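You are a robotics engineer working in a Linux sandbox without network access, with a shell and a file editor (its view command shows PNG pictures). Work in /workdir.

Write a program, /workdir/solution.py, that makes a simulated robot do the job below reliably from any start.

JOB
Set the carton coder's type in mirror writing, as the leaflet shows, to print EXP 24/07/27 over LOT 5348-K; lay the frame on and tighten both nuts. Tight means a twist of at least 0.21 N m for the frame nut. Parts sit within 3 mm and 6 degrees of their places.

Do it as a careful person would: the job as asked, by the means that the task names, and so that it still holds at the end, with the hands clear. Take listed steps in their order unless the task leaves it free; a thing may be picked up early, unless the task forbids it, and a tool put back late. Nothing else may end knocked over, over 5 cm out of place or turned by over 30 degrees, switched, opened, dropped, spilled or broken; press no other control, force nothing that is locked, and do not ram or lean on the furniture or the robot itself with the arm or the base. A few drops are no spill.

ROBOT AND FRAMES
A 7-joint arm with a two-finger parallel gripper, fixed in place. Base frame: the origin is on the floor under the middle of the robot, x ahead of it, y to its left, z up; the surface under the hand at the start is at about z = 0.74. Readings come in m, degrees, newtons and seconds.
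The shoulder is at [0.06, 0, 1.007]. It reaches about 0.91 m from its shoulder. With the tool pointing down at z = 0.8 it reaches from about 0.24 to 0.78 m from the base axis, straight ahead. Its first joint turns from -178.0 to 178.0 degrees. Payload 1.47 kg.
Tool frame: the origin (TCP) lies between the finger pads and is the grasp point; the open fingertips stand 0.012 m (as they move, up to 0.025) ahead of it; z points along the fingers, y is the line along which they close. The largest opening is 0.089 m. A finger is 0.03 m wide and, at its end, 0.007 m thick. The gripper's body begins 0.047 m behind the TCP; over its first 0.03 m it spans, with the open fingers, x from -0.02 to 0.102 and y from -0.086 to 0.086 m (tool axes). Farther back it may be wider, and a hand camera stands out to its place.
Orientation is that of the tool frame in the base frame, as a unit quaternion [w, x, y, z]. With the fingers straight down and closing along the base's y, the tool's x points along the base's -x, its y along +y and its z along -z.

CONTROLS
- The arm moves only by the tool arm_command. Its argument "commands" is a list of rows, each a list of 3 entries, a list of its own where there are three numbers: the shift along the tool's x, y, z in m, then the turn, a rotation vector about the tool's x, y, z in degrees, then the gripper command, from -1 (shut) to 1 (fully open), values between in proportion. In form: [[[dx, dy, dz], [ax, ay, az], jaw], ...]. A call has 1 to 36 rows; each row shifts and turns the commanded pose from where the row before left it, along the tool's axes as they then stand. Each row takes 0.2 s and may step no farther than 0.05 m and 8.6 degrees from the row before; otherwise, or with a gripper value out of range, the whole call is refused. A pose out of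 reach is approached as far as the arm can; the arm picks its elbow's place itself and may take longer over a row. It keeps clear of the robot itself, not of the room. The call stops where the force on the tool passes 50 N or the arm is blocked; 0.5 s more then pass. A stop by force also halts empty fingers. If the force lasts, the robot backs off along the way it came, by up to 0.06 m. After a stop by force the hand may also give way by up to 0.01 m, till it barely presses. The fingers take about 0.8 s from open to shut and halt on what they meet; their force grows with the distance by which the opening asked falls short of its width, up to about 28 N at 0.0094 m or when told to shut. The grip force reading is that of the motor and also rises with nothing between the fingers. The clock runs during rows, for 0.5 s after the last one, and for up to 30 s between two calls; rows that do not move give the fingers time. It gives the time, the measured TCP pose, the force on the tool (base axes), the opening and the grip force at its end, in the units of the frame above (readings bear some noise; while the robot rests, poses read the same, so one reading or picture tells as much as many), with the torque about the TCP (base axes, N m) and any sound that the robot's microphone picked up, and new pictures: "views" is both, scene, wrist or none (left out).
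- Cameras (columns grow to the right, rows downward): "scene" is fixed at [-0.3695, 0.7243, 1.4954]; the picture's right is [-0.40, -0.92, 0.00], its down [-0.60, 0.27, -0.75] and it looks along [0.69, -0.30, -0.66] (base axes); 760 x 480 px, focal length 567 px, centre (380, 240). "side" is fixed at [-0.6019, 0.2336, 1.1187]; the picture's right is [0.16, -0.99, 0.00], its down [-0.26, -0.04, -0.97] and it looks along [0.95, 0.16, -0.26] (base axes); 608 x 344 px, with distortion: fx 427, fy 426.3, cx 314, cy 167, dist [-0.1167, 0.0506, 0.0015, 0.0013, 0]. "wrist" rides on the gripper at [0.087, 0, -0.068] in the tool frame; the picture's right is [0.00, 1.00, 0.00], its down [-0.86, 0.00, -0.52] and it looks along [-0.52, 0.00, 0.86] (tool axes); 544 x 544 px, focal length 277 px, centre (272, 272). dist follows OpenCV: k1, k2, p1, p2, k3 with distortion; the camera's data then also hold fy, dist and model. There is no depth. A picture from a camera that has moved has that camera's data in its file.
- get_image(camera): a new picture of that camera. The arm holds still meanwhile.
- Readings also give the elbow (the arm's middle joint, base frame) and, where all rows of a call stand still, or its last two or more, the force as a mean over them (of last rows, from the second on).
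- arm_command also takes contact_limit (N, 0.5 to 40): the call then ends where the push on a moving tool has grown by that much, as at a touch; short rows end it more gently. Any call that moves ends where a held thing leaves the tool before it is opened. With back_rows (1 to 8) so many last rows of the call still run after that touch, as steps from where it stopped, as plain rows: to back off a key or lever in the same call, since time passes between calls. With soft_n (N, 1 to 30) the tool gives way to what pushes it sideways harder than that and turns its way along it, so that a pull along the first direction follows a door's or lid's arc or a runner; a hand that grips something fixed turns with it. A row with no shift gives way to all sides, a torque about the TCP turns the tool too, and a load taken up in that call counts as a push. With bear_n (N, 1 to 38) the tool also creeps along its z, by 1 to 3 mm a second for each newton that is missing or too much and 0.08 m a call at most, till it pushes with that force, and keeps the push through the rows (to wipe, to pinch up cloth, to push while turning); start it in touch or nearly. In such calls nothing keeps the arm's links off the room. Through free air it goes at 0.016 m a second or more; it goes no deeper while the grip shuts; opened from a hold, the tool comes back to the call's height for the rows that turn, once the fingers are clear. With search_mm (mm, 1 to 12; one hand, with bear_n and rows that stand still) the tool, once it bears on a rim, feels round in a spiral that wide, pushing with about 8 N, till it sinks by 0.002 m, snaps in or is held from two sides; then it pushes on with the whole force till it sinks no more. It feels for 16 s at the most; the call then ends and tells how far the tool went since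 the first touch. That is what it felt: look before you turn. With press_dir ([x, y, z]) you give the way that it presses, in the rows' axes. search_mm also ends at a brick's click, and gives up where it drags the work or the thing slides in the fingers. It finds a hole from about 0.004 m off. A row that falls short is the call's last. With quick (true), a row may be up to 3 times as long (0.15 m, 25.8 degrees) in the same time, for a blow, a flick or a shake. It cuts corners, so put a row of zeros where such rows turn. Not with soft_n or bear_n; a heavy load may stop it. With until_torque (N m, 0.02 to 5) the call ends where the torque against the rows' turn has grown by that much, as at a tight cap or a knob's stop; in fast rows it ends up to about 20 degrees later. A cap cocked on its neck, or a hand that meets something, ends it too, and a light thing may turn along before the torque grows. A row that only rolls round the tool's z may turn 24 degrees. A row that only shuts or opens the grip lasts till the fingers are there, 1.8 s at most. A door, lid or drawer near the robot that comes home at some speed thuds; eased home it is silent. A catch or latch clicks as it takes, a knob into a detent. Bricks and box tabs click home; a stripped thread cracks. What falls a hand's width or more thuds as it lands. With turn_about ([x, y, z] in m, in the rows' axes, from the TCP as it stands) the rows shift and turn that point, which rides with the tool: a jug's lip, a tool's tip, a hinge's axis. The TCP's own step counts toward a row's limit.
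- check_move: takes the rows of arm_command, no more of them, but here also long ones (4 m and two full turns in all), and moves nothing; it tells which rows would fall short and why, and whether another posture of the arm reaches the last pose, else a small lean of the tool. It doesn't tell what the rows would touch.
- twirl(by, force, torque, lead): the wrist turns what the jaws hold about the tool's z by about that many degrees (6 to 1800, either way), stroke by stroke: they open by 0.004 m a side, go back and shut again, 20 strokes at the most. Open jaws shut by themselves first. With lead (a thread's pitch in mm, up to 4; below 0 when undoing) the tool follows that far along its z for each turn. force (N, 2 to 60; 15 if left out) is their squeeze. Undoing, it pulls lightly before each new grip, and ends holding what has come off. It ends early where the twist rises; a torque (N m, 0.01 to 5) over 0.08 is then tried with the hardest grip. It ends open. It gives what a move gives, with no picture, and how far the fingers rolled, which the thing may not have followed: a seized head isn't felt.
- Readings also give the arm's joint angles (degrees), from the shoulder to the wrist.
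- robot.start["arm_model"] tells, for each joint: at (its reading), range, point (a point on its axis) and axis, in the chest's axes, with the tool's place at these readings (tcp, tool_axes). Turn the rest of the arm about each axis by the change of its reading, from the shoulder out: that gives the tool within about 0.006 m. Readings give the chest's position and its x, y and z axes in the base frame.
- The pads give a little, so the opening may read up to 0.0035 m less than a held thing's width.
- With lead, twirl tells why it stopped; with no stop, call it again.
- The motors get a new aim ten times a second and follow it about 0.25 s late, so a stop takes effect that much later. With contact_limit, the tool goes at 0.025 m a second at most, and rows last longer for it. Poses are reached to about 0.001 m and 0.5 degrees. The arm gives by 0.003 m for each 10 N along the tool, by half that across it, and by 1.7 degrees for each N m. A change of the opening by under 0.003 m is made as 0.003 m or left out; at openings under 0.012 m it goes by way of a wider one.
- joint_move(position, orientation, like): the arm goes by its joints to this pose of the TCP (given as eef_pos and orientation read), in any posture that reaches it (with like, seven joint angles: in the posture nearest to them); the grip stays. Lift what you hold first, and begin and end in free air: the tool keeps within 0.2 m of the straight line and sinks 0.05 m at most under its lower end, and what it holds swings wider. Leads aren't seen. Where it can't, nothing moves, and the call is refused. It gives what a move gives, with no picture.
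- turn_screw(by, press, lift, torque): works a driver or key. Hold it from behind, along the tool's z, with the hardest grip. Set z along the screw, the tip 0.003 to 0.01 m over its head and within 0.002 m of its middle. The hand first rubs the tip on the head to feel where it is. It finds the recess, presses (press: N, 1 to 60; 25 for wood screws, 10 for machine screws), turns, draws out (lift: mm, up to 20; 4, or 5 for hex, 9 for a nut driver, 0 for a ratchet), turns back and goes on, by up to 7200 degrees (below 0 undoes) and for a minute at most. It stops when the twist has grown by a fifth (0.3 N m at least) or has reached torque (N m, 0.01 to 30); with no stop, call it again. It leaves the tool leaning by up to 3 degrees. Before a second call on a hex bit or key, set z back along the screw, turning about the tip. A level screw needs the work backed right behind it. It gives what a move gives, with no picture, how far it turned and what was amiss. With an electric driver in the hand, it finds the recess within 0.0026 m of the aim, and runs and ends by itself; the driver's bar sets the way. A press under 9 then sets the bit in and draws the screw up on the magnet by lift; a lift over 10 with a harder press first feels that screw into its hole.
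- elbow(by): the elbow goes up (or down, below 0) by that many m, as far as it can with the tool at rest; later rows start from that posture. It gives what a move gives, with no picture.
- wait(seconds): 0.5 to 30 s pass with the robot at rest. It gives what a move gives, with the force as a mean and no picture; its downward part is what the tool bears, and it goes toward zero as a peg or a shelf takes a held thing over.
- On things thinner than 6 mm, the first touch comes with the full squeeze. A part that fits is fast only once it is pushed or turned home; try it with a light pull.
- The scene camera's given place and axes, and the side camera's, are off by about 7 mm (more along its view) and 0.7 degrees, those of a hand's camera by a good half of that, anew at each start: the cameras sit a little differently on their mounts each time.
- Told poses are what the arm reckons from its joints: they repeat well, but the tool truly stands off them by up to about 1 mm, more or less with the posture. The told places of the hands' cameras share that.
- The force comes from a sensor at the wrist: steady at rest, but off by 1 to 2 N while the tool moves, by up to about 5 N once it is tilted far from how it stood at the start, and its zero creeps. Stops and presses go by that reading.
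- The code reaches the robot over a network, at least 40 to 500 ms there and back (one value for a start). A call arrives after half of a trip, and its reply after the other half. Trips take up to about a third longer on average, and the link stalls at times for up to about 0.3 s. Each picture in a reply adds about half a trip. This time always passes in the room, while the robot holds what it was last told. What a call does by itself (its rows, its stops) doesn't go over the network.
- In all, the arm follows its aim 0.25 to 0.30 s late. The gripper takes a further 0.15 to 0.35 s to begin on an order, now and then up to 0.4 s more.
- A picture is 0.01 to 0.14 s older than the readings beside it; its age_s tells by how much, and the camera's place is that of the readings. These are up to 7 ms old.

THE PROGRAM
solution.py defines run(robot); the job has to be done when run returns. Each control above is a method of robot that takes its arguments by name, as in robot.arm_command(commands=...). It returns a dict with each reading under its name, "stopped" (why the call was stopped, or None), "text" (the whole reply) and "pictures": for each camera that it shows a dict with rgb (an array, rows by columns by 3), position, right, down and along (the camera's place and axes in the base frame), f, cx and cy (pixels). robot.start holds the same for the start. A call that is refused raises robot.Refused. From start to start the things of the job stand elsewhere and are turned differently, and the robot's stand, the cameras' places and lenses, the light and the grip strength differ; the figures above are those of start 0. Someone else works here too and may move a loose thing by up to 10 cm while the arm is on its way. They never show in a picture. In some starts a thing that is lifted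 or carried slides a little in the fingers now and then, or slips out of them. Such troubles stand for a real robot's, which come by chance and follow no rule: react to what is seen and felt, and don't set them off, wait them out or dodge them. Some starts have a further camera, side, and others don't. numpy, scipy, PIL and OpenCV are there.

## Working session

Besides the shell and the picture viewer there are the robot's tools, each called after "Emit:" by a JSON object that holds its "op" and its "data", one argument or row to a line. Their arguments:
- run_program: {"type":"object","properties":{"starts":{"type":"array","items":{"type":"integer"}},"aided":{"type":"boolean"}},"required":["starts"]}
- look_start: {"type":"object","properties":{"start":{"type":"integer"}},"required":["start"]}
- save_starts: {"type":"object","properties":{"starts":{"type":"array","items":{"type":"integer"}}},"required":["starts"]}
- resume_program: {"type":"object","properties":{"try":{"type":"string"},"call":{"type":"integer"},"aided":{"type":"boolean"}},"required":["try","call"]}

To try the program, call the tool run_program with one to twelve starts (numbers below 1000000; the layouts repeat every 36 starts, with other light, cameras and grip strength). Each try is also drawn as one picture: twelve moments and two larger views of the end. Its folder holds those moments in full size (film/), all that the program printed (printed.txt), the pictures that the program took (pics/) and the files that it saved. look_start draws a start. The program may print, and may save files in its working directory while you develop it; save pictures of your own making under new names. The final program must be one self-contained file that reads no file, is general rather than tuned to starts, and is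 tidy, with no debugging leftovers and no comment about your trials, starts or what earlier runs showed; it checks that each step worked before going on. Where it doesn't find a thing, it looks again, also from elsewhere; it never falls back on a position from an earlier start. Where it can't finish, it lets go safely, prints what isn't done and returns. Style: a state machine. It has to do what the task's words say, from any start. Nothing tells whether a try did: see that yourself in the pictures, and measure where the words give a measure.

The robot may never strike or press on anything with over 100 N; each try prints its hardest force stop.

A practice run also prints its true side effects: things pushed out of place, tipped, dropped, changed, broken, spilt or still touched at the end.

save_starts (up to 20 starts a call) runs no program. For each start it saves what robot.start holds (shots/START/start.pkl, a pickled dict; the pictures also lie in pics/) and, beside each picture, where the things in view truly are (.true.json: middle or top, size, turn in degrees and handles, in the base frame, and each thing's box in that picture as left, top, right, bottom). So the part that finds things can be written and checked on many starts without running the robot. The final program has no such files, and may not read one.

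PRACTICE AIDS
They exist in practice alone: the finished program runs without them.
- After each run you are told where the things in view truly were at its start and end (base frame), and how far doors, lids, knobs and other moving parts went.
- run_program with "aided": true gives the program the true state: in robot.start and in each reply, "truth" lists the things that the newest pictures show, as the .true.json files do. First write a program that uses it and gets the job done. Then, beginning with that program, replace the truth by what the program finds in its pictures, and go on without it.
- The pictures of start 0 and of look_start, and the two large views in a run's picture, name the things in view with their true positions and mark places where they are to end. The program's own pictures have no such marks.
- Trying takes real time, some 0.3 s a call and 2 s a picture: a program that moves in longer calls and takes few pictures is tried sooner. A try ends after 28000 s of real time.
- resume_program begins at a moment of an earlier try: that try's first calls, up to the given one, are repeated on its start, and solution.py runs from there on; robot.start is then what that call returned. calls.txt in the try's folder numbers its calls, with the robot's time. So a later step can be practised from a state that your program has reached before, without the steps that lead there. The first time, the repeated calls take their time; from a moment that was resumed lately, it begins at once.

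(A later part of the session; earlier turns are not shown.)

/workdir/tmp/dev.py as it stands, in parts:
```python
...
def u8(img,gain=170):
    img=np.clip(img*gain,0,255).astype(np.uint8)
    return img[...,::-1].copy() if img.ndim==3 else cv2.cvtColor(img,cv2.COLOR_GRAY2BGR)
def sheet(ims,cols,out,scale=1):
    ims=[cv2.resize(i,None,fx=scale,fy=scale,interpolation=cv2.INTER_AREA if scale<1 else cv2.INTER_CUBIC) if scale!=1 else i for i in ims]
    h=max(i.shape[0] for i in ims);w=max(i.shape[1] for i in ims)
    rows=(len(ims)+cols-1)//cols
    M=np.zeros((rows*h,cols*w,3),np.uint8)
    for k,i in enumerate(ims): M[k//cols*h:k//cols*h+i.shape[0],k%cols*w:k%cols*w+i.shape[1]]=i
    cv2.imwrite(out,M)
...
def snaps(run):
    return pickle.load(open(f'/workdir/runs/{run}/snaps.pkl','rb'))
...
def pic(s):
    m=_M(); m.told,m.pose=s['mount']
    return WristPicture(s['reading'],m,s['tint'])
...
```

Emit:
{"op": "run_program", "data": {
  "starts": [0,3,14,28]
}}

```text
start 0: the program ran to its end; ended at 313 s after 143 calls; force stops 0; side effects: none; picture: runs/018_start0/film.png
truly, at the start (base frame, m): expiry word type block middle [0.356, 0.256, 0.757], turned 60.0 degrees; figure two type block middle [0.626, 0.277, 0.761], turned -38.0 degrees; figure four type block middle [0.626, 0.36, 0.761], turned -38.0 degrees; slash type block middle [0.168, 0.649, 0.761], turned -59.0 degrees; figure nought type block middle [0.545, 0.172, 0.761], turned -38.0 degrees; figure seven type block middle [0.254, 0.76, 0.761], turned -59.0 degrees; slash type block middle [0.112, 0.614, 0.761], turned -59.0 degrees; figure two type block middle [0.224, 0.683, 0.761], turned -59.0 degrees; figure seven type block middle [0.666, 0.329, 0.761],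 turned -38.0 degrees; lot word type block middle [0.318, 0.381, 0.757], turned 167.0 degrees; figure five type block middle [0.505, 0.203, 0.761], turned -38.0 degrees; figure three type block middle [0.546, 0.255, 0.761], turned -38.0 degrees; figure four type block middle [0.281, 0.718, 0.761], turned -59.0 degrees; figure eight type block middle [0.198, 0.726, 0.761], turned -59.0 degrees; dash type block middle [0.085, 0.657, 0.761], turned -59.0 degrees; letter k type block middle [0.586, 0.307, 0.761], turned -38.0 degrees
truly, at the end (base frame, m): expiry word type block middle [0.451, 0.435, 0.769], turned -45.0 degrees; figure two type block middle [0.43, 0.454, 0.769], turned -45.0 degrees; figure four type block middle [0.417, 0.469, 0.769], turned -45.0 degrees; slash type block middle [0.168, 0.649, 0.761], turned -59.0 degrees; figure nought type block middle [0.545, 0.172, 0.761], turned -38.0 degrees; figure seven type block middle [0.254, 0.76, 0.761], turned -59.0 degrees; slash type block middle [0.112, 0.614, 0.761], turned -59.0 degrees; figure two type block middle [0.254, 0.48, 0.753], turned -145.0 degrees; figure seven type block middle [0.666, 0.329, 0.761], turned -38.0 degrees; lot word type block middle [0.318, 0.381, 0.757], turned 167.0 degrees; figure five type block middle [0.505, 0.203, 0.761], turned -38.0 degrees; figure three type block middle [0.546, 0.255, 0.761], turned -38.0 degrees; figure four type block middle [0.359, 0.49, 0.768], turned 141.0 degrees; figure eight type block middle [0.198, 0.726, 0.761], turned -59.0 degrees; dash type block middle [0.085, 0.657, 0.761], turned -59.0 degrees; letter k type block middle [0.586, 0.307, 0.761], turned -38.0 degrees
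left 0 real 307

start 3: the program ran to its end; ended at 169 s after 59 calls; force stops 0; side effects: none; picture: runs/018_start3/film.png
truly, at the start (base frame, m): expiry word type block middle [0.323, -0.064, 0.757], turned 120.0 degrees; figure two type block middle [0.215, -0.422, 0.761], turned -138.0 degrees; figure four type block middle [0.296, -0.437, 0.761], turned -138.0 degrees; slash type block middle [0.592, -0.003, 0.761], turned -139.0 degrees; figure nought type block middle [0.127, -0.324, 0.761], turned -138.0 degrees; figure seven type block middle [0.716, -0.071, 0.761], turned -139.0 degrees; slash type block middle [0.549, 0.047, 0.761], turned -139.0 degrees; figure two type block middle [0.635, -0.053, 0.761], turned -139.0 degrees; figure seven type block middle [0.259, -0.471, 0.761], turned -138.0 degrees; lot word type block middle [0.413, 0.003, 0.757], turned 121.0 degrees; figure five type block middle [0.164, -0.29, 0.761], turned -138.0 degrees; figure three type block middle [0.208, -0.339, 0.761], turned -138.0 degrees; figure four type block middle [0.678, -0.103, 0.761], turned -139.0 degrees; figure eight type block middle [0.673, -0.02, 0.761], turned -139.0 degrees; dash type block middle [0.587, 0.08, 0.761], turned -139.0 degrees; letter k type block middle [0.252, -0.388, 0.761], turned -138.0 degrees
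truly, at the end (base frame, m): expiry word type block middle [0.493, -0.09, 0.771], turned 45.0 degrees; figure two type block middle [0.215, -0.422, 0.761], turned -138.0 degrees; figure four type block middle [0.296, -0.437, 0.761], turned -138.0 degrees; slash type block middle [0.592, -0.003, 0.761], turned -139.0 degrees; figure nought type block middle [0.127, -0.324, 0.761], turned -138.0 degrees; figure seven type block middle [0.716, -0.071, 0.761], turned -139.0 degrees; slash type block middle [0.549, 0.047, 0.761], turned -139.0 degrees; figure two type block middle [0.635, -0.053, 0.761], turned -139.0 degrees; figure seven type block middle [0.259, -0.471, 0.761], turned -138.0 degrees; lot word type block middle [0.413, 0.003, 0.757], turned 121.0 degrees; figure five type block middle [0.164, -0.29, 0.761], turned -138.0 degrees; figure three type block middle [0.208, -0.339, 0.761], turned -138.0 degrees; figure four type block middle [0.678, -0.103, 0.761], turned -139.0 degrees; figure eight type block middle [0.673, -0.02, 0.761], turned -139.0 degrees; dash type block middle [0.587, 0.08, 0.761], turned -139.0 degrees; letter k type block middle [0.252, -0.388, 0.761], turned -138.0 degrees
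Not finished: there is no way to take hold of the part 'EXP'. Not in place: EXP, 2, 4, nut
left 4 real 164

start 14: the program ran to its end; ended at 254 s after 104 calls; force stops 0; side effects: none; picture: runs/018_start14/film.png
truly, at the start (base frame, m): expiry word type block middle [0.308, 0.228, 0.757], turned -165.0 degrees; figure two type block middle [0.54, -0.162, 0.761], turned -97.0 degrees; figure four type block middle [0.611, -0.12, 0.761], turned -97.0 degrees; slash type block middle [0.418, 0.395, 0.761], turned -90.0 degrees; figure nought type block middle [0.409, -0.147, 0.761], turned -97.0 degrees; figure seven type block middle [0.55, 0.445, 0.761], turned -90.0 degrees; slash type block middle [0.352, 0.395, 0.761], turned -90.0 degrees; figure two type block middle [0.484, 0.395, 0.761], turned -90.0 degrees; figure seven type block middle [0.606, -0.17, 0.761], turned -97.0 degrees; lot word type block middle [0.483, 0.532, 0.757], turned 177.0 degrees; figure five type block middle [0.415, -0.097, 0.761], turned -97.0 degrees; figure three type block middle [0.48, -0.105, 0.761], turned -97.0 degrees; figure four type block middle [0.55, 0.395, 0.761], turned -90.0 degrees; figure eight type block middle [0.484, 0.445, 0.761], turned -90.0 degrees; dash type block middle [0.352, 0.445, 0.761], turned -90.0 degrees; letter k type block middle [0.546, -0.112, 0.761], turned -97.0 degrees
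truly, at the end (base frame, m): expiry word type block middle [0.476, 0.089, 0.769], turned -90.0 degrees; figure two type block middle [0.476, 0.118, 0.769], turned -90.0 degrees; figure four type block middle [0.476, 0.137, 0.769], turned -90.0 degrees; slash type block middle [0.418, 0.395, 0.761], turned -90.0 degrees; figure nought type block middle [0.409, -0.147, 0.761], turned -97.0 degrees; figure seven type block middle [0.55, 0.445, 0.761], turned -90.0 degrees; slash type block middle [0.352, 0.395, 0.761], turned -90.0 degrees; figure two type block middle [0.583, 0.249, 0.763], turned 156.0 degrees; figure seven type block middle [0.606, -0.17, 0.761], turned -97.0 degrees; lot word type block middle [0.483, 0.532, 0.757], turned 177.0 degrees; figure five type block middle [0.415, -0.097, 0.761], turned -97.0 degrees; figure three type block middle [0.48, -0.105, 0.761], turned -97.0 degrees; figure four type block middle [0.577, 0.338, 0.748], turned -58.0 degrees; figure eight type block middle [0.484, 0.445, 0.761], turned -90.0 degrees; dash type block middle [0.352, 0.445, 0.761], turned -90.0 degrees; letter k type block middle [0.546, -0.112, 0.761], turned -97.0 degrees
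left 0 real 241

start 28: the program ran to its end; ended at 1140 s after 362 calls; force stops 0; side effects: none; picture: runs/018_start28/film.png
truly, at the start (base frame, m): expiry word type block middle [0.268, -0.063, 0.757], turned 27.0 degrees; figure two type block middle [0.515, -0.244, 0.761], turned -92.0 degrees; figure four type block middle [0.582, -0.197, 0.761], turned -92.0 degrees; slash type block middle [0.458, 0.311, 0.761], turned -80.0 degrees; figure nought type block middle [0.383, -0.24, 0.761], turned -92.0 degrees; figure seven type block middle [0.579, 0.383, 0.761], turned -80.0 degrees; slash type block middle [0.393, 0.299, 0.761], turned -80.0 degrees; figure two type block middle [0.523, 0.322, 0.761], turned -80.0 degrees; figure seven type block middle [0.581, -0.247, 0.761], turned -92.0 degrees; lot word type block middle [0.288, 0.316, 0.757], turned 152.0 degrees; figure five type block middle [0.385, -0.19, 0.761], turned -92.0 degrees; figure three type block middle [0.451, -0.192, 0.761], turned -92.0 degrees; figure four type block middle [0.588, 0.334, 0.761], turned -80.0 degrees; figure eight type block middle [0.514, 0.372, 0.761], turned -80.0 degrees; dash type block middle [0.384, 0.348, 0.761], turned -80.0 degrees; letter k type block middle [0.516, -0.194, 0.761], turned -92.0 degrees
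truly, at the end (base frame, m): expiry word type block middle [0.477, -0.011, 0.769], turned -90.0 degrees; figure two type block middle [0.477, 0.018, 0.769], turned -90.0 degrees; figure four type block middle [0.478, 0.037, 0.769], turned 90.0 degrees; slash type block middle [0.458, 0.311, 0.761], turned -80.0 degrees; figure nought type block middle [0.383, -0.24, 0.761], turned -92.0 degrees; figure seven type block middle [0.579, 0.383, 0.761], turned -80.0 degrees; slash type block middle [0.393, 0.299, 0.761], turned -80.0 degrees; figure two type block middle [0.403, 0.061, 0.768], turned 0.0 degrees; figure seven type block middle [0.581, -0.247, 0.761], turned -92.0 degrees; lot word type block middle [0.288, 0.316, 0.757], turned 152.0 degrees; figure five type block middle [0.385, -0.19, 0.761], turned -92.0 degrees; figure three type block middle [0.451, -0.192, 0.761], turned -92.0 degrees; figure four type block middle [0.409, 0.184, 0.777], turned -91.0 degrees; figure eight type block middle [0.514, 0.372, 0.761], turned -80.0 degrees; dash type block middle [0.384, 0.348, 0.761], turned -80.0 degrees; letter k type block middle [0.516, -0.194, 0.761], turned -92.0 degrees
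Not finished: the part '4' couldn't be put in place. Not in place: 4, nut
left 2 real 1477
```

```bash
cd /workdir && for s in 0 3 14; do echo "#### $s"; grep -v "  + " runs/018_start$s/log.txt | cut -c1-200 | head -120; done
```

```text
#### 0
[0] == find_holder EXP clock 0 real 0
[6] cal 0.9383 1551 <375.5 467.5 760.0|-0.05 0.01 -44.97> <1.1 -2.3 -1.9|0.07 -0.24 -0.27>
[6] == survey EXP clock 19 real 15
[16] == choose EXP clock 52 real 49
[16] == approach EXP clock 52 real 49
[17] approach EXP<355.9 256.8 772.0|0.00 0.00 60.15> t0.33 EXP<356.0 256.1 772.0|0.00 0.00 60.36> t0.56 grip(h0 l0 z8 o38 D) 46
[17] == take EXP clock 56 real 51
[20] shut 0.0180 0.0180 <-0.5 -0.5 0.1|0.26 0.02 -0.31>
[24] NOTE drop EXP <414.5 368.6 849.8|170.00 -7.85 53.51>
[24] LOST <414.5 368.6 849.8|170.00 -7.85 53.51>
[24] == search EXP clock 67 real 62
[25] sits 0.2239 EXP
[25] == choose EXP clock 71 real 66
[25] == approach EXP clock 71 real 66
[26] approach EXP<425.1 354.1 792.0|0.00 0.00 130.42> t0.52 EXP<425.4 353.7 792.0|0.00 0.00 130.18> t0.57 grip(h180 l0 z8 o38 D) 52
[26] == take EXP clock 76 real 70
[29] shut 0.0180 0.0180 <-0.3 0.7 0.3|-0.10 0.05 0.08>
[31] == deliver EXP clock 83 real 76
[32] held 0.6972 <0.0 0.0 -0.5|0.00 0.00 0.00>
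[32] holder 0.8654 270 <0.1 0.1 -0.3|0.00 -0.01 -0.02>
[36] lowered 0.0003 True [ -0.1   0.  -31.7]
[36] == let_go EXP clock 97 real 91
[38] sits 0.8805 EXP
[38] == choose 2 clock 100 real 94
[38] == approach 2 clock 100 real 94
[39] approach 2<224.2 683.5 776.0|0.00 0.00 -58.17> t0.51 2<224.4 683.1 776.0|0.00 0.00 -58.53> t0.61 grip(h90 l12 z7 o33 relay) 24
[39] == take 2 clock 104 real 98
[42] shut 0.0152 0.0152 <-0.1 0.1 -0.6|0.10 -0.16 0.22>
[44] == stand_aside 2 clock 112 real 104
[44] place <268.0 528.2 792.0|0.00 0.00 -44.97> grip(h90 l12 z8 o33 relay)
[50] lowered -0.0001 True [ -0.9   0.6 -32.1]
[52] == approach 2 clock 125 real 117
[53] approach 2<268.0 528.2 792.0|0.00 0.00 -44.97> t0.61 2<267.8 529.0 792.0|0.00 0.00 -45.28> t0.53 grip(h180 l0 z14 o30 D) 39
[53] == take 2 clock 129 real 120
[56] shut 0.0180 0.0180 <-0.5 -0.2 -0.2|-0.02 0.26 -0.25>
[60] NOTE drop 2 <361.3 488.4 849.4|-59.66 -144.27 -13.44>
[60] LOST <361.3 488.4 849.4|-59.66 -144.27 -13.44>
[60] == search 2 clock 140 real 130
[61] sits 0.5794 2
[61] == choose 2 clock 144 real 134
[61] == approach 2 clock 144 real 134
[62] approach 2<625.9 276.9 776.0|0.00 0.00 -38.27> t0.50 2<625.9 276.9 776.0|0.00 0.00 -37.63> t0.54 grip(h180 l0 z8 o38 D) 44
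[62] == take 2 clock 149 real 137
[65] shut 0.0180 0.0180 <-0.6 0.0 0.3|0.15 0.07 0.29>
[67] == deliver 2 clock 156 real 144
[68] held 0.7683 <-0.0 -0.0 -0.2|0.00 0.00 0.00>
[68] holder 0.8892 289 <0.1 0.0 -0.2|0.00 -0.00 -0.03>
[71] lowered 0.0001 True [  0.    0.3 -31.9]
[71] == let_go 2 clock 166 real 155
[73] sits 0.8874 2
[73] == choose 4 clock 168 real 158
[73] == approach 4 clock 168 real 158
[74] approach 4<280.4 717.8 776.0|0.00 0.00 -59.60> t0.48 4<281.4 718.1 776.0|0.00 0.00 -58.96> t0.65 grip(h90 l24 z6 o33 relay) 16
[74] == take 4 clock 173 real 162
[77] shut 0.0152 0.0152 <-0.3 -0.0 0.0|0.05 0.19 -0.26>
[79] == stand_aside 4 clock 180 real 168
[79] place <268.0 528.2 792.0|0.00 0.00 -44.97> grip(h90 l24 z6 o33 relay)
[82] lowered -0.0000 True [ -0.1   0.1 -32. ]
[84] == approach 4 clock 190 real 179
[85] approach 4<268.0 528.2 792.0|0.00 0.00 -44.97> t0.65 4<267.0 527.9 792.0|0.00 0.00 -44.64> t0.55 grip(h180 l0 z14 o30 D) 39
[85] == take 4 clock 194 real 182
[88] shut 0.0180 0.0180 <-0.2 -0.3 0.4|0.09 0.21 -0.08>
[92] NOTE drop 4 <352.2 496.4 850.0|-55.92 -135.35 -17.36>
[92] LOST <352.2 496.4 850.0|-55.92 -135.35 -17.36>
[92] == search 4 clock 205 real 193
[93] sits 0.5692 4
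[93] == choose 4 clock 209 real 198
[93] == approach 4 clock 209 real 198
[94] approach 4<626.6 359.6 776.0|0.00 0.00 -36.87> t0.49 4<626.8 359.6 776.0|0.00 0.00 -37.72> t0.55 grip(h180 l0 z8 o38 D) 34
[94] == take 4 clock 214 real 202
[97] shut 0.0180 0.0180 <0.5 -0.4 0.4|0.11 -0.04 -0.16>
[99] == deliver 4 clock 221 real 209
[100] held 0.7909 <-0.0 0.0 -0.5|0.00 0.00 0.00>
[100] holder 0.9136 296 <0.0 0.4 -0.1|0.00 -0.00 -0.03>
[106] lowered 0.0002 True [  0.3  -0.2 -31.8]
[106] == let_go 4 clock 234 real 222
[108] sits 0.9182 4
[108] == choose nut clock 236 real 225
[108] == approach nut clock 236 real 225
[109] approach nut<207.2 439.1 756.0|0.00 0.00 0.00> t0.43 nut<207.1 439.6 756.0|0.00 0.00 0.00> t0.49 grip(h71 l0 z12 o42 D) 96
[109] == take nut clock 240 real 229
[112] shut 0.0276 0.0270 <0.4 0.9 0.4|0.16 -0.03 0.02>
[116] NOTE drop nut <406.1 388.5 850.1|-151.07 -69.66 -33.38>
[116] LOST <406.1 388.5 850.1|-151.07 -69.66 -33.38>
[116] == search nut clock 250 real 240
[117] == choose nut clock 252 real 243
[117] == approach nut clock 252 real 243
[118] approach nut<410.3 392.9 776.0|0.00 0.00 0.00> t0.36 None grip(h48 l0 z12 o42 D) 105
[118] LOST <410.3 392.9 776.0|0.00 0.00 0.00>
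[118] == search nut clock 256 real 246
[119] == choose nut clock 258 real 249
[119] == approach nut clock 258 real 249
[120] approach nut<33.8 538.2 756.0|0.00 0.00 0.00> t0.44 nut<34.6 538.3 756.0|0.00 0.00 0.00> t0.43 grip(h-127 l34 z16 o42 relay) 1
[120] == take nut clock 266 real 256
[123] shut 0.0276 0.0270 <-0.5 -0.6 0.5|0.08 -0.08 -0.11>
[125] == stand_aside nut clock 274 real 264
[125] place <268.0 528.2 776.0|-0.00 -0.00 -134.97> grip(h-127 l34 z15 o42 relay)
[130] lowered 0.0003 True [ -0.3  -0.1 -15.7]
[132] == approach nut clock 290 real 283
[133] approach nut<268.0 528.2 776.0|-0.00 -0.00 -134.97> t0.43 nut<268.2 529.7 776.0|0.00 0.00 0.00> t0.52 grip(h-157 l0 z12 o42 D) 49
[133] == take nut clock 293 real 286
[136] shut 0.0276 0.0270 <-0.5 -0.2 1.0|-0.09 -0.14 -0.06>
[141] lowered 0.0002 True [  0.5   0.3 -15.8]
[143] NOTE nut ok
[143] == choose  clock 313 real 307
#### 3
[0] == find_holder EXP clock 0 real 0
[6] cal 0.9001 1505 <431.7 -198.8 760.0|-0.06 0.03 -135.09> <2.5 -2.9 -8.5|0.36 -0.16 -0.11>
[6] == survey EXP clock 20 real 14
[16] == choose EXP clock 56 real 51
[16] == approach EXP clock 56 real 51
[17] approach EXP<322.6 -64.4 772.0|0.00 0.00 118.96> t0.41 EXP<322.3 -64.2 772.0|0.00 0.00 119.30> t0.56 grip(h180 l0 z8 o38 D) 38
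[17] == take EXP clock 60 real 53
[20] shut 0.0181 0.0180 <0.5 0.0 -0.5|0.12 0.20 -0.29>
[24] NOTE drop EXP <366.2 -182.0 850.4|175.40 -1.62 39.36>
[24] LOST <366.2 -182.0 850.4|175.40 -1.62 39.36>
[24] == search EXP clock 72 real 64
[25] sits 0.0768 EXP
[25] spot <235.2 -78.4 752.9|96.82 -25.94 -22.02> 0.4894
[25] spot <160.6 -174.4 757.0|-23.51 87.75 23.51> 0.2527
[25] spot <261.3 -55.8 748.9|41.29 113.44 96.30> 0.5431
[25] spot <433.6 -163.6 768.9|98.22 -17.32 -14.70> 0.6093
[25] spot <414.7 -187.0 760.0|61.56 169.14 0.00> 0.5513
[25] spot <328.7 -220.2 757.0|-23.51 87.75 23.51> 0.3000
[25] spot <447.0 -103.0 757.0|90.73 52.38 -90.73> 0.3262
[25] spot <498.1 -60.0 772.0|0.00 0.00 40.00> 0.1836
[25] spot <322.9 -165.2 740.0|169.14 61.56 0.00> 0.3493
[25] spot <400.3 -191.4 757.0|31.30 85.99 -31.30> 0.3759
[25] spot <291.9 -265.3 772.0|0.00 0.00 40.00> 0.2250
[25] spot <356.5 -234.5 777.0|104.09 37.89 -104.09> 0.3758
[25] spot <312.7 -17.4 757.0|-31.30 85.99 31.30> 0.2945
[25] spot <343.2 -325.8 748.9|41.29 -113.44 -96.30> 0.1935
[25] spot <420.0 -300.8 744.0|169.14 61.56 0.00> 0.2341
[25] spot <415.9 -187.4 760.0|61.56 169.14 0.00> 0.5514
[25] spot <267.6 -10.9 752.9|92.29 -43.03 -36.53> 0.1832
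[25] spot <326.9 30.0 748.9|49.66 -106.50 -90.40> 0.2083
[28] fallen <444.8 -134.0 767.9|39.01 117.42 107.66> 0.4872 247 [(0.32, 0.52), (0.32, 0.49), (0.49, 0.55), (0.33, 0.52), (0.43, 0.54), (0.43, 0.54), (0.31, 0.5), (0.31, 0.5), (0.34, 0.53), (0.25, 0.48
[31] fallen <421.8 -194.5 790.4|87.87 47.92 28.36> 0.2788 133 [(0.16, 0.22), (0.13, 0.21), (0.18, 0.19), (0.13, 0.18), (0.17, 0.18), (0.17, 0.18), (0.12, 0.19), (0.12, 0.19), (0.17, 0.21), (0.22, 0.21
[32] sits -0.0165 EXP
[32] spot <252.4 -46.0 757.0|-97.52 45.48 97.52> 0.5841
[32] spot <245.9 -40.9 761.0|-97.52 45.48 97.52> 0.4916
[32] spot <409.1 -392.5 754.5|94.84 -34.52 -29.30> 0.4192
[32] spot <446.6 -131.1 768.9|41.29 113.44 96.30> 0.5794
[32] spot <437.4 -193.2 777.0|97.52 45.48 -97.52> 0.5385
[32] spot <326.8 -9.2 757.0|90.73 52.38 -90.73> 0.2333
[32] spot <399.3 -304.0 772.0|0.00 0.00 50.00> 0.3108
[32] spot <523.4 -256.1 762.7|-39.04 83.72 39.04> 0.2226
[32] spot <500.3 -46.5 748.9|41.29 -113.44 -96.30> 0.1843
[32] spot <343.5 -328.4 748.9|41.29 -113.44 -96.30> 0.2362
[32] spot <458.3 -81.7 740.0|169.14 61.56 0.00> 0.2542
[32] spot <536.7 -165.6 772.0|0.00 0.00 50.00> 0.2861
[32] spot <316.4 -221.5 740.0|163.14 76.07 0.00> 0.2435
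[32] spot <302.1 -287.1 748.9|92.29 43.03 36.53> 0.1723
[32] spot <478.6 -223.6 757.0|-31.30 85.99 31.30> 0.2670
[32] spot <471.9 -286.7 777.7|0.00 0.00 50.00> 0.2215
[32] spot <361.4 -202.5 772.0|0.00 0.00 40.00> 0.1863
[35] fallen <263.8 -65.1 741.9|-153.77 -60.50 3.78> 0.2568 123 [(0.2, 0.0), (0.18, 0.0), (0.22, 0.0), (0.17, 0.0), (0.26, 0.0), (0.26, 0.0), (0.2, 0.0), (0.2, 0.0)]
[38] fallen <445.8 -133.6 768.6|38.05 113.24 109.21> 0.5232 248 [(0.29, 0.51), (0.31, 0.47), (0.52, 0.51), (0.33, 0.5), (0.47, 0.47), (0.47, 0.47), (0.29, 0.49), (0.29, 0.49), (0.31, 0.51), (0.34, 0.4
[38] == choose EXP clock 111 real 106
[38] == approach EXP clock 111 real 106
[39] refit 0.6111 88
[39] approach EXP<445.8 -133.6 768.6|38.05 113.24 109.21> t0.00 EXP<446.4 -134.0 768.8|38.00 113.90 107.97> t0.00 grip(h-90 l105 z-25 o48 relay) 2
[39] == take EXP clock 120 real 114
[42] shut 0.0344 0.0340 <1.0 1.4 -1.9|-0.23 0.15 -0.19>
[44] == stand_aside EXP clock 128 real 120
[44] place <481.6 -80.3 768.9|45.49 -110.07 -93.43> grip(h-90 l105 z-24 o48 relay)
[49] lowered -0.0033 False [ -0.3  -3.4 -32.2]
[51] LOST <481.6 -80.3 768.9|45.49 -110.07 -93.43>
[51] == search EXP clock 143 real 140
[52] spot <327.5 -16.0 757.0|23.51 87.75 -23.51> 0.4945
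[52] spot <583.5 -188.8 762.7|-46.72 80.93 46.72> 0.4272
[52] spot <571.3 -248.5 762.7|-46.72 80.93 46.72> 0.3213
[52] spot <499.1 -118.8 777.0|97.52 45.48 -97.52> 0.5089
[52] spot <522.9 -68.5 757.0|31.30 85.99 -31.30> 0.4731
[52] spot <559.8 -104.4 757.0|-97.52 45.48 97.52> 0.3752
[52] spot <487.1 163.4 748.9|49.66 106.50 90.40> 0.2947
[52] spot <535.4 -78.7 757.0|-110.40 29.58 110.40> 0.3493
[52] spot <482.6 -80.9 792.0|0.00 0.00 50.00> 0.5026
[52] spot <364.5 64.7 752.9|41.29 -113.44 -96.30> 0.3048
[52] spot <420.1 -129.4 757.0|-23.51 87.75 23.51> 0.3142
[52] spot <337.9 -200.6 757.0|-31.30 85.99 31.30> 0.2832
[52] spot <497.1 -289.0 757.0|-39.04 83.72 39.04> 0.1958
[52] spot <530.7 -166.1 757.0|97.52 45.48 -97.52> 0.2131
[52] spot <504.5 -217.4 740.0|169.14 61.56 0.00> 0.2153
[52] spot <451.4 -268.5 740.0|163.14 76.07 0.00> 0.2312
[52] spot <436.3 105.6 757.0|97.52 45.48 -97.52> 0.2110
[55] fallen <496.4 -94.2 786.3|0.44 -0.96 44.70> 0.4904 256 [(0.37, 0.5), (0.41, 0.52), (0.27, 0.41), (0.36, 0.45), (0.38, 0.54), (0.38, 0.54), (0.49, 0.51), (0.49, 0.51), (0.38, 0.48), (0.43, 0.48), 
[58] fallen <489.2 -86.4 748.2|162.67 66.49 3.46> 0.5717 259 [(0.35, 0.52), (0.37, 0.55), (0.37, 0.54), (0.44, 0.56), (0.51, 0.55), (0.51, 0.55), (0.36, 0.55), (0.36, 0.55), (0.36, 0.48), (0.36, 0.51)
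[58] == choose EXP clock 166 real 163
[58] == approach EXP clock 166 real 163
[58] GIVEUP there is no way to take hold of the part 'EXP'
#### 14
[0] == find_holder EXP clock 0 real 0
[6] cal 0.8722 1447 <446.2 165.1 760.0|0.00 -0.03 -90.13> <2.8 -3.7 -2.3|0.07 -0.57 0.07>
[6] == survey EXP clock 22 real 16
[16] == choose EXP clock 58 real 53
[16] == approach EXP clock 58 real 53
[17] approach EXP<308.1 228.3 772.0|-0.00 -0.00 -165.89> t0.48 None grip(h180 l0 z8 o38 D) 45
[17] LOST <308.1 228.3 772.0|-0.00 -0.00 -165.89>
[17] == search EXP clock 61 real 56
[18] == choose EXP clock 64 real 59
[18] == approach EXP clock 64 real 59
[19] approach EXP<298.3 164.9 772.0|-0.00 -0.00 -169.41> t0.41 EXP<298.5 164.4 772.0|-0.00 -0.00 -168.51> t0.58 grip(h180 l0 z8 o38 D) 40
[19] == take EXP clock 68 real 61
[22] shut 0.0179 0.0180 <-0.4 0.0 0.0|0.13 -0.10 0.12>
[26] NOTE drop EXP <357.6 139.0 850.5|-153.34 -51.79 -48.57>
[26] LOST <357.6 139.0 850.5|-153.34 -51.79 -48.57>
[26] == search EXP clock 81 real 73
[27] sits 0.0122 EXP
[27] == choose EXP clock 84 real 77
[27] == approach EXP clock 84 real 77
[28] approach EXP<352.4 59.8 772.0|-0.00 -0.00 -142.62> t0.41 EXP<352.4 59.7 772.0|-0.00 -0.00 -142.82> t0.58 grip(h180 l0 z8 o38 D) 19
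[28] == take EXP clock 87 real 79
[31] shut 0.0179 0.0180 <-0.5 -0.5 0.1|0.11 0.04 -0.01>
[33] == deliver EXP clock 95 real 86
[34] held 0.7592 <0.0 -0.0 -0.1|0.00 0.00 0.00>
[34] holder 0.8671 274 <0.2 -0.2 -0.1|-0.00 -0.01 -0.01>
[37] lowered 0.0000 True [ -0.1   0.3 -32. ]
[37] == let_go EXP clock 105 real 97
[39] sits 0.9489 EXP
[39] == choose 2 clock 108 real 100
[39] == approach 2 clock 108 real 100
[40] approach 2<484.4 394.8 776.0|-0.00 -0.00 -90.28> t0.52 2<484.0 393.8 776.0|-0.00 -0.00 -91.01> t0.56 grip(h180 l0 z8 o38 D) 52
[40] == take 2 clock 112 real 103
[43] shut 0.0179 0.0180 <0.1 0.4 -0.6|0.00 0.32 -0.04>
[47] NOTE drop 2 <481.2 296.6 850.5|111.52 109.74 -29.78>
[47] LOST <481.2 296.6 850.5|111.52 109.74 -29.78>
[47] == search 2 clock 124 real 113
[48] sits 0.1407 2
[48] == choose 2 clock 128 real 116
[48] == approach 2 clock 128 real 116
[49] approach 2<539.8 -162.0 776.0|-0.00 -0.00 -96.32> t0.50 2<539.8 -162.6 776.0|-0.00 -0.00 -97.13> t0.57 grip(h180 l0 z8 o38 D) 52
[49] == take 2 clock 133 real 120
[52] shut 0.0179 0.0180 <0.4 -0.8 0.8|0.25 0.07 -0.07>
[54] == deliver 2 clock 142 real 126
[55] held 0.7557 <0.0 0.0 -0.3|0.00 0.00 0.00>
[55] holder 0.8970 296 <0.0 0.0 -0.0|-0.00 -0.01 -0.01>
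[58] lowered 0.0001 True [  0.2  -0.1 -31.9]
[58] == let_go 2 clock 152 real 137
[60] sits 0.9459 2
[60] == choose 4 clock 155 real 140
[60] == approach 4 clock 155 real 140
[61] approach 4<550.1 394.4 776.0|0.00 0.00 -89.58> t0.51 4<550.4 393.8 776.0|-0.00 -0.00 -90.55> t0.58 grip(h180 l0 z8 o38 D) 44
[61] == take 4 clock 158 real 143
[64] shut 0.0179 0.0180 <0.2 0.7 0.1|0.08 0.24 0.26>
[68] NOTE drop 4 <523.1 303.6 849.8|-108.10 -106.67 -34.07>
[68] LOST <523.1 303.6 849.8|-108.10 -106.67 -34.07>
[68] == search 4 clock 170 real 154
[69] sits -0.0278 4
[69] == choose 4 clock 174 real 158
[69] == approach 4 clock 174 real 158
[70] approach 4<611.0 -120.1 776.0|-0.00 -0.00 -96.85> t0.47 4<611.1 -120.6 776.0|-0.00 -0.00 -97.63> t0.58 grip(h180 l0 z8 o38 D) 50
[70] == take 4 clock 179 real 162
[73] shut 0.0179 0.0180 <0.6 -0.2 0.6|0.08 -0.09 0.07>
[75] == deliver 4 clock 188 real 169
[76] held 0.7740 <0.0 -0.0 -0.4|0.00 0.00 0.00>
[76] holder 0.8716 285 <-0.2 -0.3 -0.0|0.00 -0.01 0.02>
[80] lowered 0.0004 True [  0.3   0.6 -31.6]
[80] == let_go 4 clock 199 real 181
[82] sits 0.9717 4
[82] == choose nut clock 202 real 184
[82] == approach nut clock 202 real 184
[83] approach nut<282.5 -145.3 756.0|0.00 0.00 0.00> t0.35 nut<282.6 -145.4 756.0|0.00 0.00 0.00> t0.60 grip(h-33 l0 z12 o42 D) 77
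[83] == take nut clock 208 real 189
[86] shut 0.0273 0.0270 <-0.4 0.5 -0.3|-0.15 0.28 -0.04>
[90] NOTE drop nut <446.2 29.4 849.9|-175.06 -6.64 -39.32>
[90] LOST <446.2 29.4 849.9|-175.06 -6.64 -39.32>
[90] == search nut clock 222 real 206
[91] == choose nut clock 225 real 209
[91] == approach nut clock 225 real 209
[92] approach nut<427.8 574.2 756.0|0.00 0.00 0.00> t0.45 nut<427.8 574.6 756.0|0.00 0.00 0.00> t0.44 grip(h57 l0 z12 o42 D) 70
[92] == take nut clock 231 real 213
[95] shut 0.0268 0.0270 <0.1 0.9 0.2|-0.05 0.10 -0.13>
[102] lowered 0.0000 True [  0.4  -0.5 -16. ]
[104] NOTE nut ok
[104] == choose  clock 254 real 241
```

```bash
cd /workdir && grep -v "  + \| spot " runs/018_start28/log.txt | cut -c1-170 | sed -n 1,140p; cd tmp; cat > v1.py <<'E'
from dev import *
run=sys.argv[1]; tags=sys.argv[2].split(','); lo=int(sys.argv[3]); hi=int(sys.argv[4])
S=[s for s in snaps(run) if s['tag'] in tags and lo<=s['call']<=hi]
ims=[]
for s in S[:12]:
    p=pic(s); im=u8(p.rgb); cv2.putText(im,'%s %d'%(s['tag'],s['call']),(5,20),0,0.7,(0,0,255),2); ims.append(im)
sheet(ims,4 if len(ims)>6 else 3,'/workdir/tmp/v1.png',float(sys.argv[5]) if len(sys.argv)>5 else 0.8)
E
python3 v1.py 018_start3 search,examine,down 25 58
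```

```text
[0] == find_holder EXP clock 0 real 0
[6] cal 0.9386 1559 <445.9 65.3 760.0|-0.05 0.02 -89.89> <2.1 -1.1 -2.5|-0.34 0.31 -0.03>
[6] == survey EXP clock 20 real 15
[16] == choose EXP clock 57 real 52
[16] == approach EXP clock 57 real 52
[17] approach EXP<267.5 -63.2 772.0|0.00 0.00 26.39> t0.26 EXP<267.9 -62.8 772.0|0.00 0.00 26.84> t0.63 grip(h180 l12 z7 o36 relay) 8
[17] == take EXP clock 64 real 57
[20] shut 0.0179 0.0180 <-0.2 -0.5 0.8|-0.12 -0.10 -0.05>
[22] == stand_aside EXP clock 72 real 63
[22] place <412.7 184.2 792.0|0.00 0.00 -89.89> grip(h-180 l12 z7 o36 relay)
[26] lowered 0.0003 True [ -0.2   0.8 -31.7]
[28] == approach EXP clock 90 real 82
[29] approach EXP<412.7 184.2 792.0|0.00 0.00 -89.89> t0.63 EXP<413.8 184.4 792.0|0.00 0.00 -89.64> t0.58 grip(h180 l0 z14 o30 D) 44
[29] == take EXP clock 92 real 84
[32] shut 0.0179 0.0180 <-0.4 0.4 0.4|0.24 -0.08 0.20>
[36] NOTE drop EXP <435.0 118.5 849.8|-107.03 -107.51 -33.72>
[36] LOST <435.0 118.5 849.8|-107.03 -107.51 -33.72>
[36] == search EXP clock 103 real 94
[37] sits 0.0149 EXP
[40] fallen <488.8 162.9 768.9|65.71 90.61 76.69> 0.8980 361 [(0.25, 0.54), (0.29, 0.51), (0.9, 0.67), (0.61, 0.6), (0.43, 0.64), (0.43, 0.64), (0.35, 0.54), (0.35, 0.54)
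[40] == choose EXP clock 117 real 109
[40] == approach EXP clock 117 real 109
[41] refit 0.8542 123
[41] approach EXP<488.8 162.9 768.9|65.71 90.61 76.69> t0.00 EXP<489.6 163.4 768.4|66.73 92.25 75.82> t0.00 grip(h-90 l60 z-2 o48 relay) 1
[41] == take EXP clock 121 real 112
[44] shut 0.0341 0.0340 <0.7 0.2 0.1|0.17 0.19 0.13>
[46] == stand_aside EXP clock 130 real 120
[46] place <415.4 184.3 793.8|7.84 7.87 89.89> grip(h-90 l60 z-1 o48 relay)
[50] lowered 0.0004 True [  0.2  -0.8 -31.5]
[52] LOST <415.4 184.3 793.8|7.84 7.87 89.89>
[52] == search EXP clock 143 real 136
[53] == choose EXP clock 147 real 140
[53] == approach EXP clock 147 real 140
[54] approach EXP<411.8 184.6 792.0|0.00 0.00 -89.30> t0.55 EXP<412.1 184.2 792.0|0.00 0.00 -89.46> t0.58 grip(h180 l0 z14 o30 D) 54
[54] == take EXP clock 151 real 144
[57] shut 0.0179 0.0180 <0.1 0.3 0.3|0.00 -0.16 -0.11>
[59] == deliver EXP clock 159 real 151
[60] held 0.8155 <0.0 0.0 -0.6|0.00 0.00 0.00>
[60] holder 0.8860 272 <0.5 -0.1 -0.1|0.00 -0.01 -0.03>
[66] lowered -0.0001 True [  0.1   0.4 -32.1]
[66] == let_go EXP clock 172 real 164
[68] sits 0.9415 EXP
[68] == choose 2 clock 175 real 167
[68] == approach 2 clock 175 real 167
[69] approach 2<523.1 321.6 776.0|0.00 0.00 -81.09> t0.40 2<523.4 321.7 776.0|0.00 0.00 -79.54> t0.57 grip(h180 l0 z8 o38 D) 50
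[69] == take 2 clock 179 real 170
[72] shut 0.0179 0.0180 <0.5 -0.3 0.6|-0.25 0.06 -0.09>
[76] NOTE drop 2 <480.7 57.7 848.7|109.37 111.47 -28.76>
[76] LOST <480.7 57.7 848.7|109.37 111.47 -28.76>
[76] == search 2 clock 191 real 182
[77] sits 0.2905 2
[77] == choose 2 clock 196 real 186
[77] == approach 2 clock 196 real 186
[78] approach 2<514.2 -244.2 776.0|-0.00 -0.00 -91.44> t0.51 2<514.6 -244.6 776.0|-0.00 -0.00 -91.83> t0.57 grip(h180 l0 z8 o38 D) 54
[78] == take 2 clock 201 real 190
[81] shut 0.0179 0.0180 <-0.1 -0.6 0.9|0.00 0.16 -0.05>
[83] == deliver 2 clock 209 real 199
[84] held 0.7354 <0.0 -0.0 -0.4|0.00 0.00 0.00>
[84] holder 0.8297 268 <0.2 0.1 -0.2|-0.00 -0.00 -0.01>
[88] lowered 0.0003 True [  0.2   0.  -31.7]
[88] == let_go 2 clock 220 real 211
[90] sits 0.9333 2
[90] == choose 4 clock 223 real 214
[90] == approach 4 clock 223 real 214
[91] approach 4<581.5 -196.4 776.0|0.00 0.00 -89.76> t0.48 4<582.5 -196.8 776.0|-0.00 -0.00 -92.08> t0.58 grip(h180 l0 z8 o38 D) 48
[91] == take 4 clock 226 real 216
[94] shut 0.0179 0.0180 <0.4 -0.1 0.8|-0.08 0.08 -0.13>
[98] NOTE drop 4 <475.6 43.1 849.9|-106.92 -107.24 -33.84>
[98] LOST <475.6 43.1 849.9|-106.92 -107.24 -33.84>
[98] == search 4 clock 238 real 229
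[99] sits 0.2070 4
[99] == choose 4 clock 243 real 233
[99] == approach 4 clock 243 real 233
[100] approach 4<587.3 333.8 776.0|0.00 0.00 -81.15> t0.47 4<588.0 333.6 776.0|0.00 0.00 -79.88> t0.58 grip(h180 l0 z8 o38 D) 42
[100] == take 4 clock 248 real 238
[103] shut 0.0179 0.0180 <0.0 0.6 -0.1|-0.32 -0.03 -0.02>
[105] == deliver 4 clock 256 real 245
[106] held 0.7324 <0.0 0.0 -0.1|0.00 0.00 0.00>
[106] holder 0.8619 287 <0.3 0.1 -0.0|-0.00 0.01 0.01>
[107] lowered 0.0328 True [-0.1  0.5  0.8]
[108] felt 0.0328 <-2.0 2.1 -32.8|-0.49 0.18 0.29>
[109] held 0.7540 <-0.0 -0.0 0.1|0.00 0.00 0.00>
[109] holder 0.8502 278 <0.2 0.1 0.2|0.00 0.00 -0.02>
[110] lowered 0.0326 True [ 0.8 -1.   0.6]
[111] felt 0.0325 <-2.5 2.8 -32.5|0.08 0.27 -0.06>
[111] == stand_aside 4 clock 301 real 321
[111] place <412.7 184.2 792.0|0.00 0.00 -89.89> grip(h-180 l0 z8 o38 D)
[115] lowered -0.0007 True [ -0.2   0.4 -32.7]
[117] == approach 4 clock 312 real 335
[118] approach 4<412.7 184.2 792.0|0.00 0.00 -89.89> t0.58 4<413.5 184.8 792.0|0.00 0.00 -89.84> t0.58 grip(h180 l0 z14 o30 D) 44
[118] == take 4 clock 314 real 337
[121] shut 0.0179 0.0180 <-0.5 -0.5 0.3|0.08 0.08 -0.00>
[123] == deliver 4 clock 322 real 344
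[124] held 0.8323 <-0.0 0.0 0.2|0.00 0.00 0.00>
[124] holder 0.8348 278 <0.1 -0.2 -0.1|0.00 0.00 0.00>
[125] lowered 0.0333 True [ 0.1 -0.2  1.3]
[126] felt 0.0335 <4.0 5.6 -33.4|0.41 -0.57 -0.05>
[127] held 0.7286 <0.0 0.0 0.6|0.00 0.00 0.00>
[127] holder 0.8602 283 <0.2 0.2 -0.1|0.00 0.01 0.00>
[128] lowered 0.0328 True [-0.5  0.1  0.8]
[129] felt 0.0321 <-2.8 1.9 -32.2|-0.65 0.48 0.28>
[129] == stand_aside 4 clock 365 real 420
[129] place <412.7 184.2 792.0|0.00 0.00 -89.89> grip(h-180 l0 z13 o30 D)
[133] lowered -0.0011 True [ -0.    0.2 -33.1]
[135] == approach 4 clock 377 real 433
[136] approach 4<412.7 184.2 792.0|0.00 0.00 -89.89> t0.58 4<413.5 183.8 792.0|0.00 0.00 -89.40> t0.58 grip(h180 l0 z14 o30 D) 44
[136] == take 4 clock 378 real 434
[139] shut 0.0179 0.0180 <-0.0 -0.2 0.0|0.16 0.00 -0.38>
[141] == deliver 4 clock 386 real 442
[142] held 0.8258 <0.0 0.0 -0.1|0.00 0.00 0.00>
[142] holder 0.8383 280 <-0.2 -0.0 -0.1|0.00 0.00 -0.00>
[143] lowered 0.0332 True [-0.   0.7  1.2]
[144] felt 0.0326 <2.1 3.6 -32.6|-0.16 -0.17 -0.98>
[145] held 0.7258 <0.0 -0.0 0.3|0.00 0.00 0.00>
[145] holder 0.8654 283 <0.4 0.2 0.1|0.00 -0.00 0.03>
[146] lowered 0.0328 True [-0.2 -0.7  0.8]
[147] felt 0.0320 <1.6 -2.5 -32.0|-0.08 0.08 0.03>
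[147] == stand_aside 4 clock 429 real 512
[147] place <412.7 184.2 792.0|0.00 0.00 -89.89> grip(h-180 l0 z14 o30 D)
[150] lowered -0.0008 True [  0.    0.5 -32.8]
[152] == approach 4 clock 439 real 523
[153] approach 4<412.7 184.2 792.0|0.00 0.00 -89.89> t0.58 4<413.0 183.4 792.0|0.00 0.00 -89.85> t0.56 grip(h180 l0 z14 o30 D) 44
[153] == take 4 clock 441 real 525
[156] shut 0.0179 0.0180 <0.2 0.2 0.1|0.08 -0.24 0.15>
[158] == deliver 4 clock 449 real 532
[159] held 0.7514 <0.0 0.0 -0.6|0.00 0.00 0.00>
[159] holder 0.8584 285 <0.1 -0.1 -0.1|0.00 0.00 0.00>
[160] lowered 0.0331 True [ 0.2 -0.2  1.1]
[161] felt 0.0326 <1.6 -1.6 -32.6|-0.32 -0.16 0.44>
[162] held 0.7402 <0.0 0.0 -0.1|0.00 0.00 0.00>
[162] holder 0.8519 276 <0.2 0.1 0.2|0.00 -0.00 0.02>
[163] lowered 0.0325 True [-0.6 -1.7  0.5]
[164] felt 0.0318 <0.3 -0.6 -31.8|0.08 -0.08 -0.19>
[164] == stand_aside 4 clock 492 real 596
[164] place <412.7 184.2 792.0|0.00 0.00 -89.89> grip(h180 l0 z14 o30 D)
[169] lowered -0.0011 True [  0.5   0.4 -33.1]
[171] == approach 4 clock 505 real 609
[172] approach 4<412.7 184.2 792.0|0.00 0.00 -89.89> t0.56 4<413.1 183.4 792.0|0.00 0.00 -89.75> t0.56 grip(h180 l0 z14 o30 D) 44
[172] == take 4 clock 506 real 611
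[175] shut 0.0179 0.0180 <-0.0 0.3 0.6|0.08 -0.08 0.17>
```

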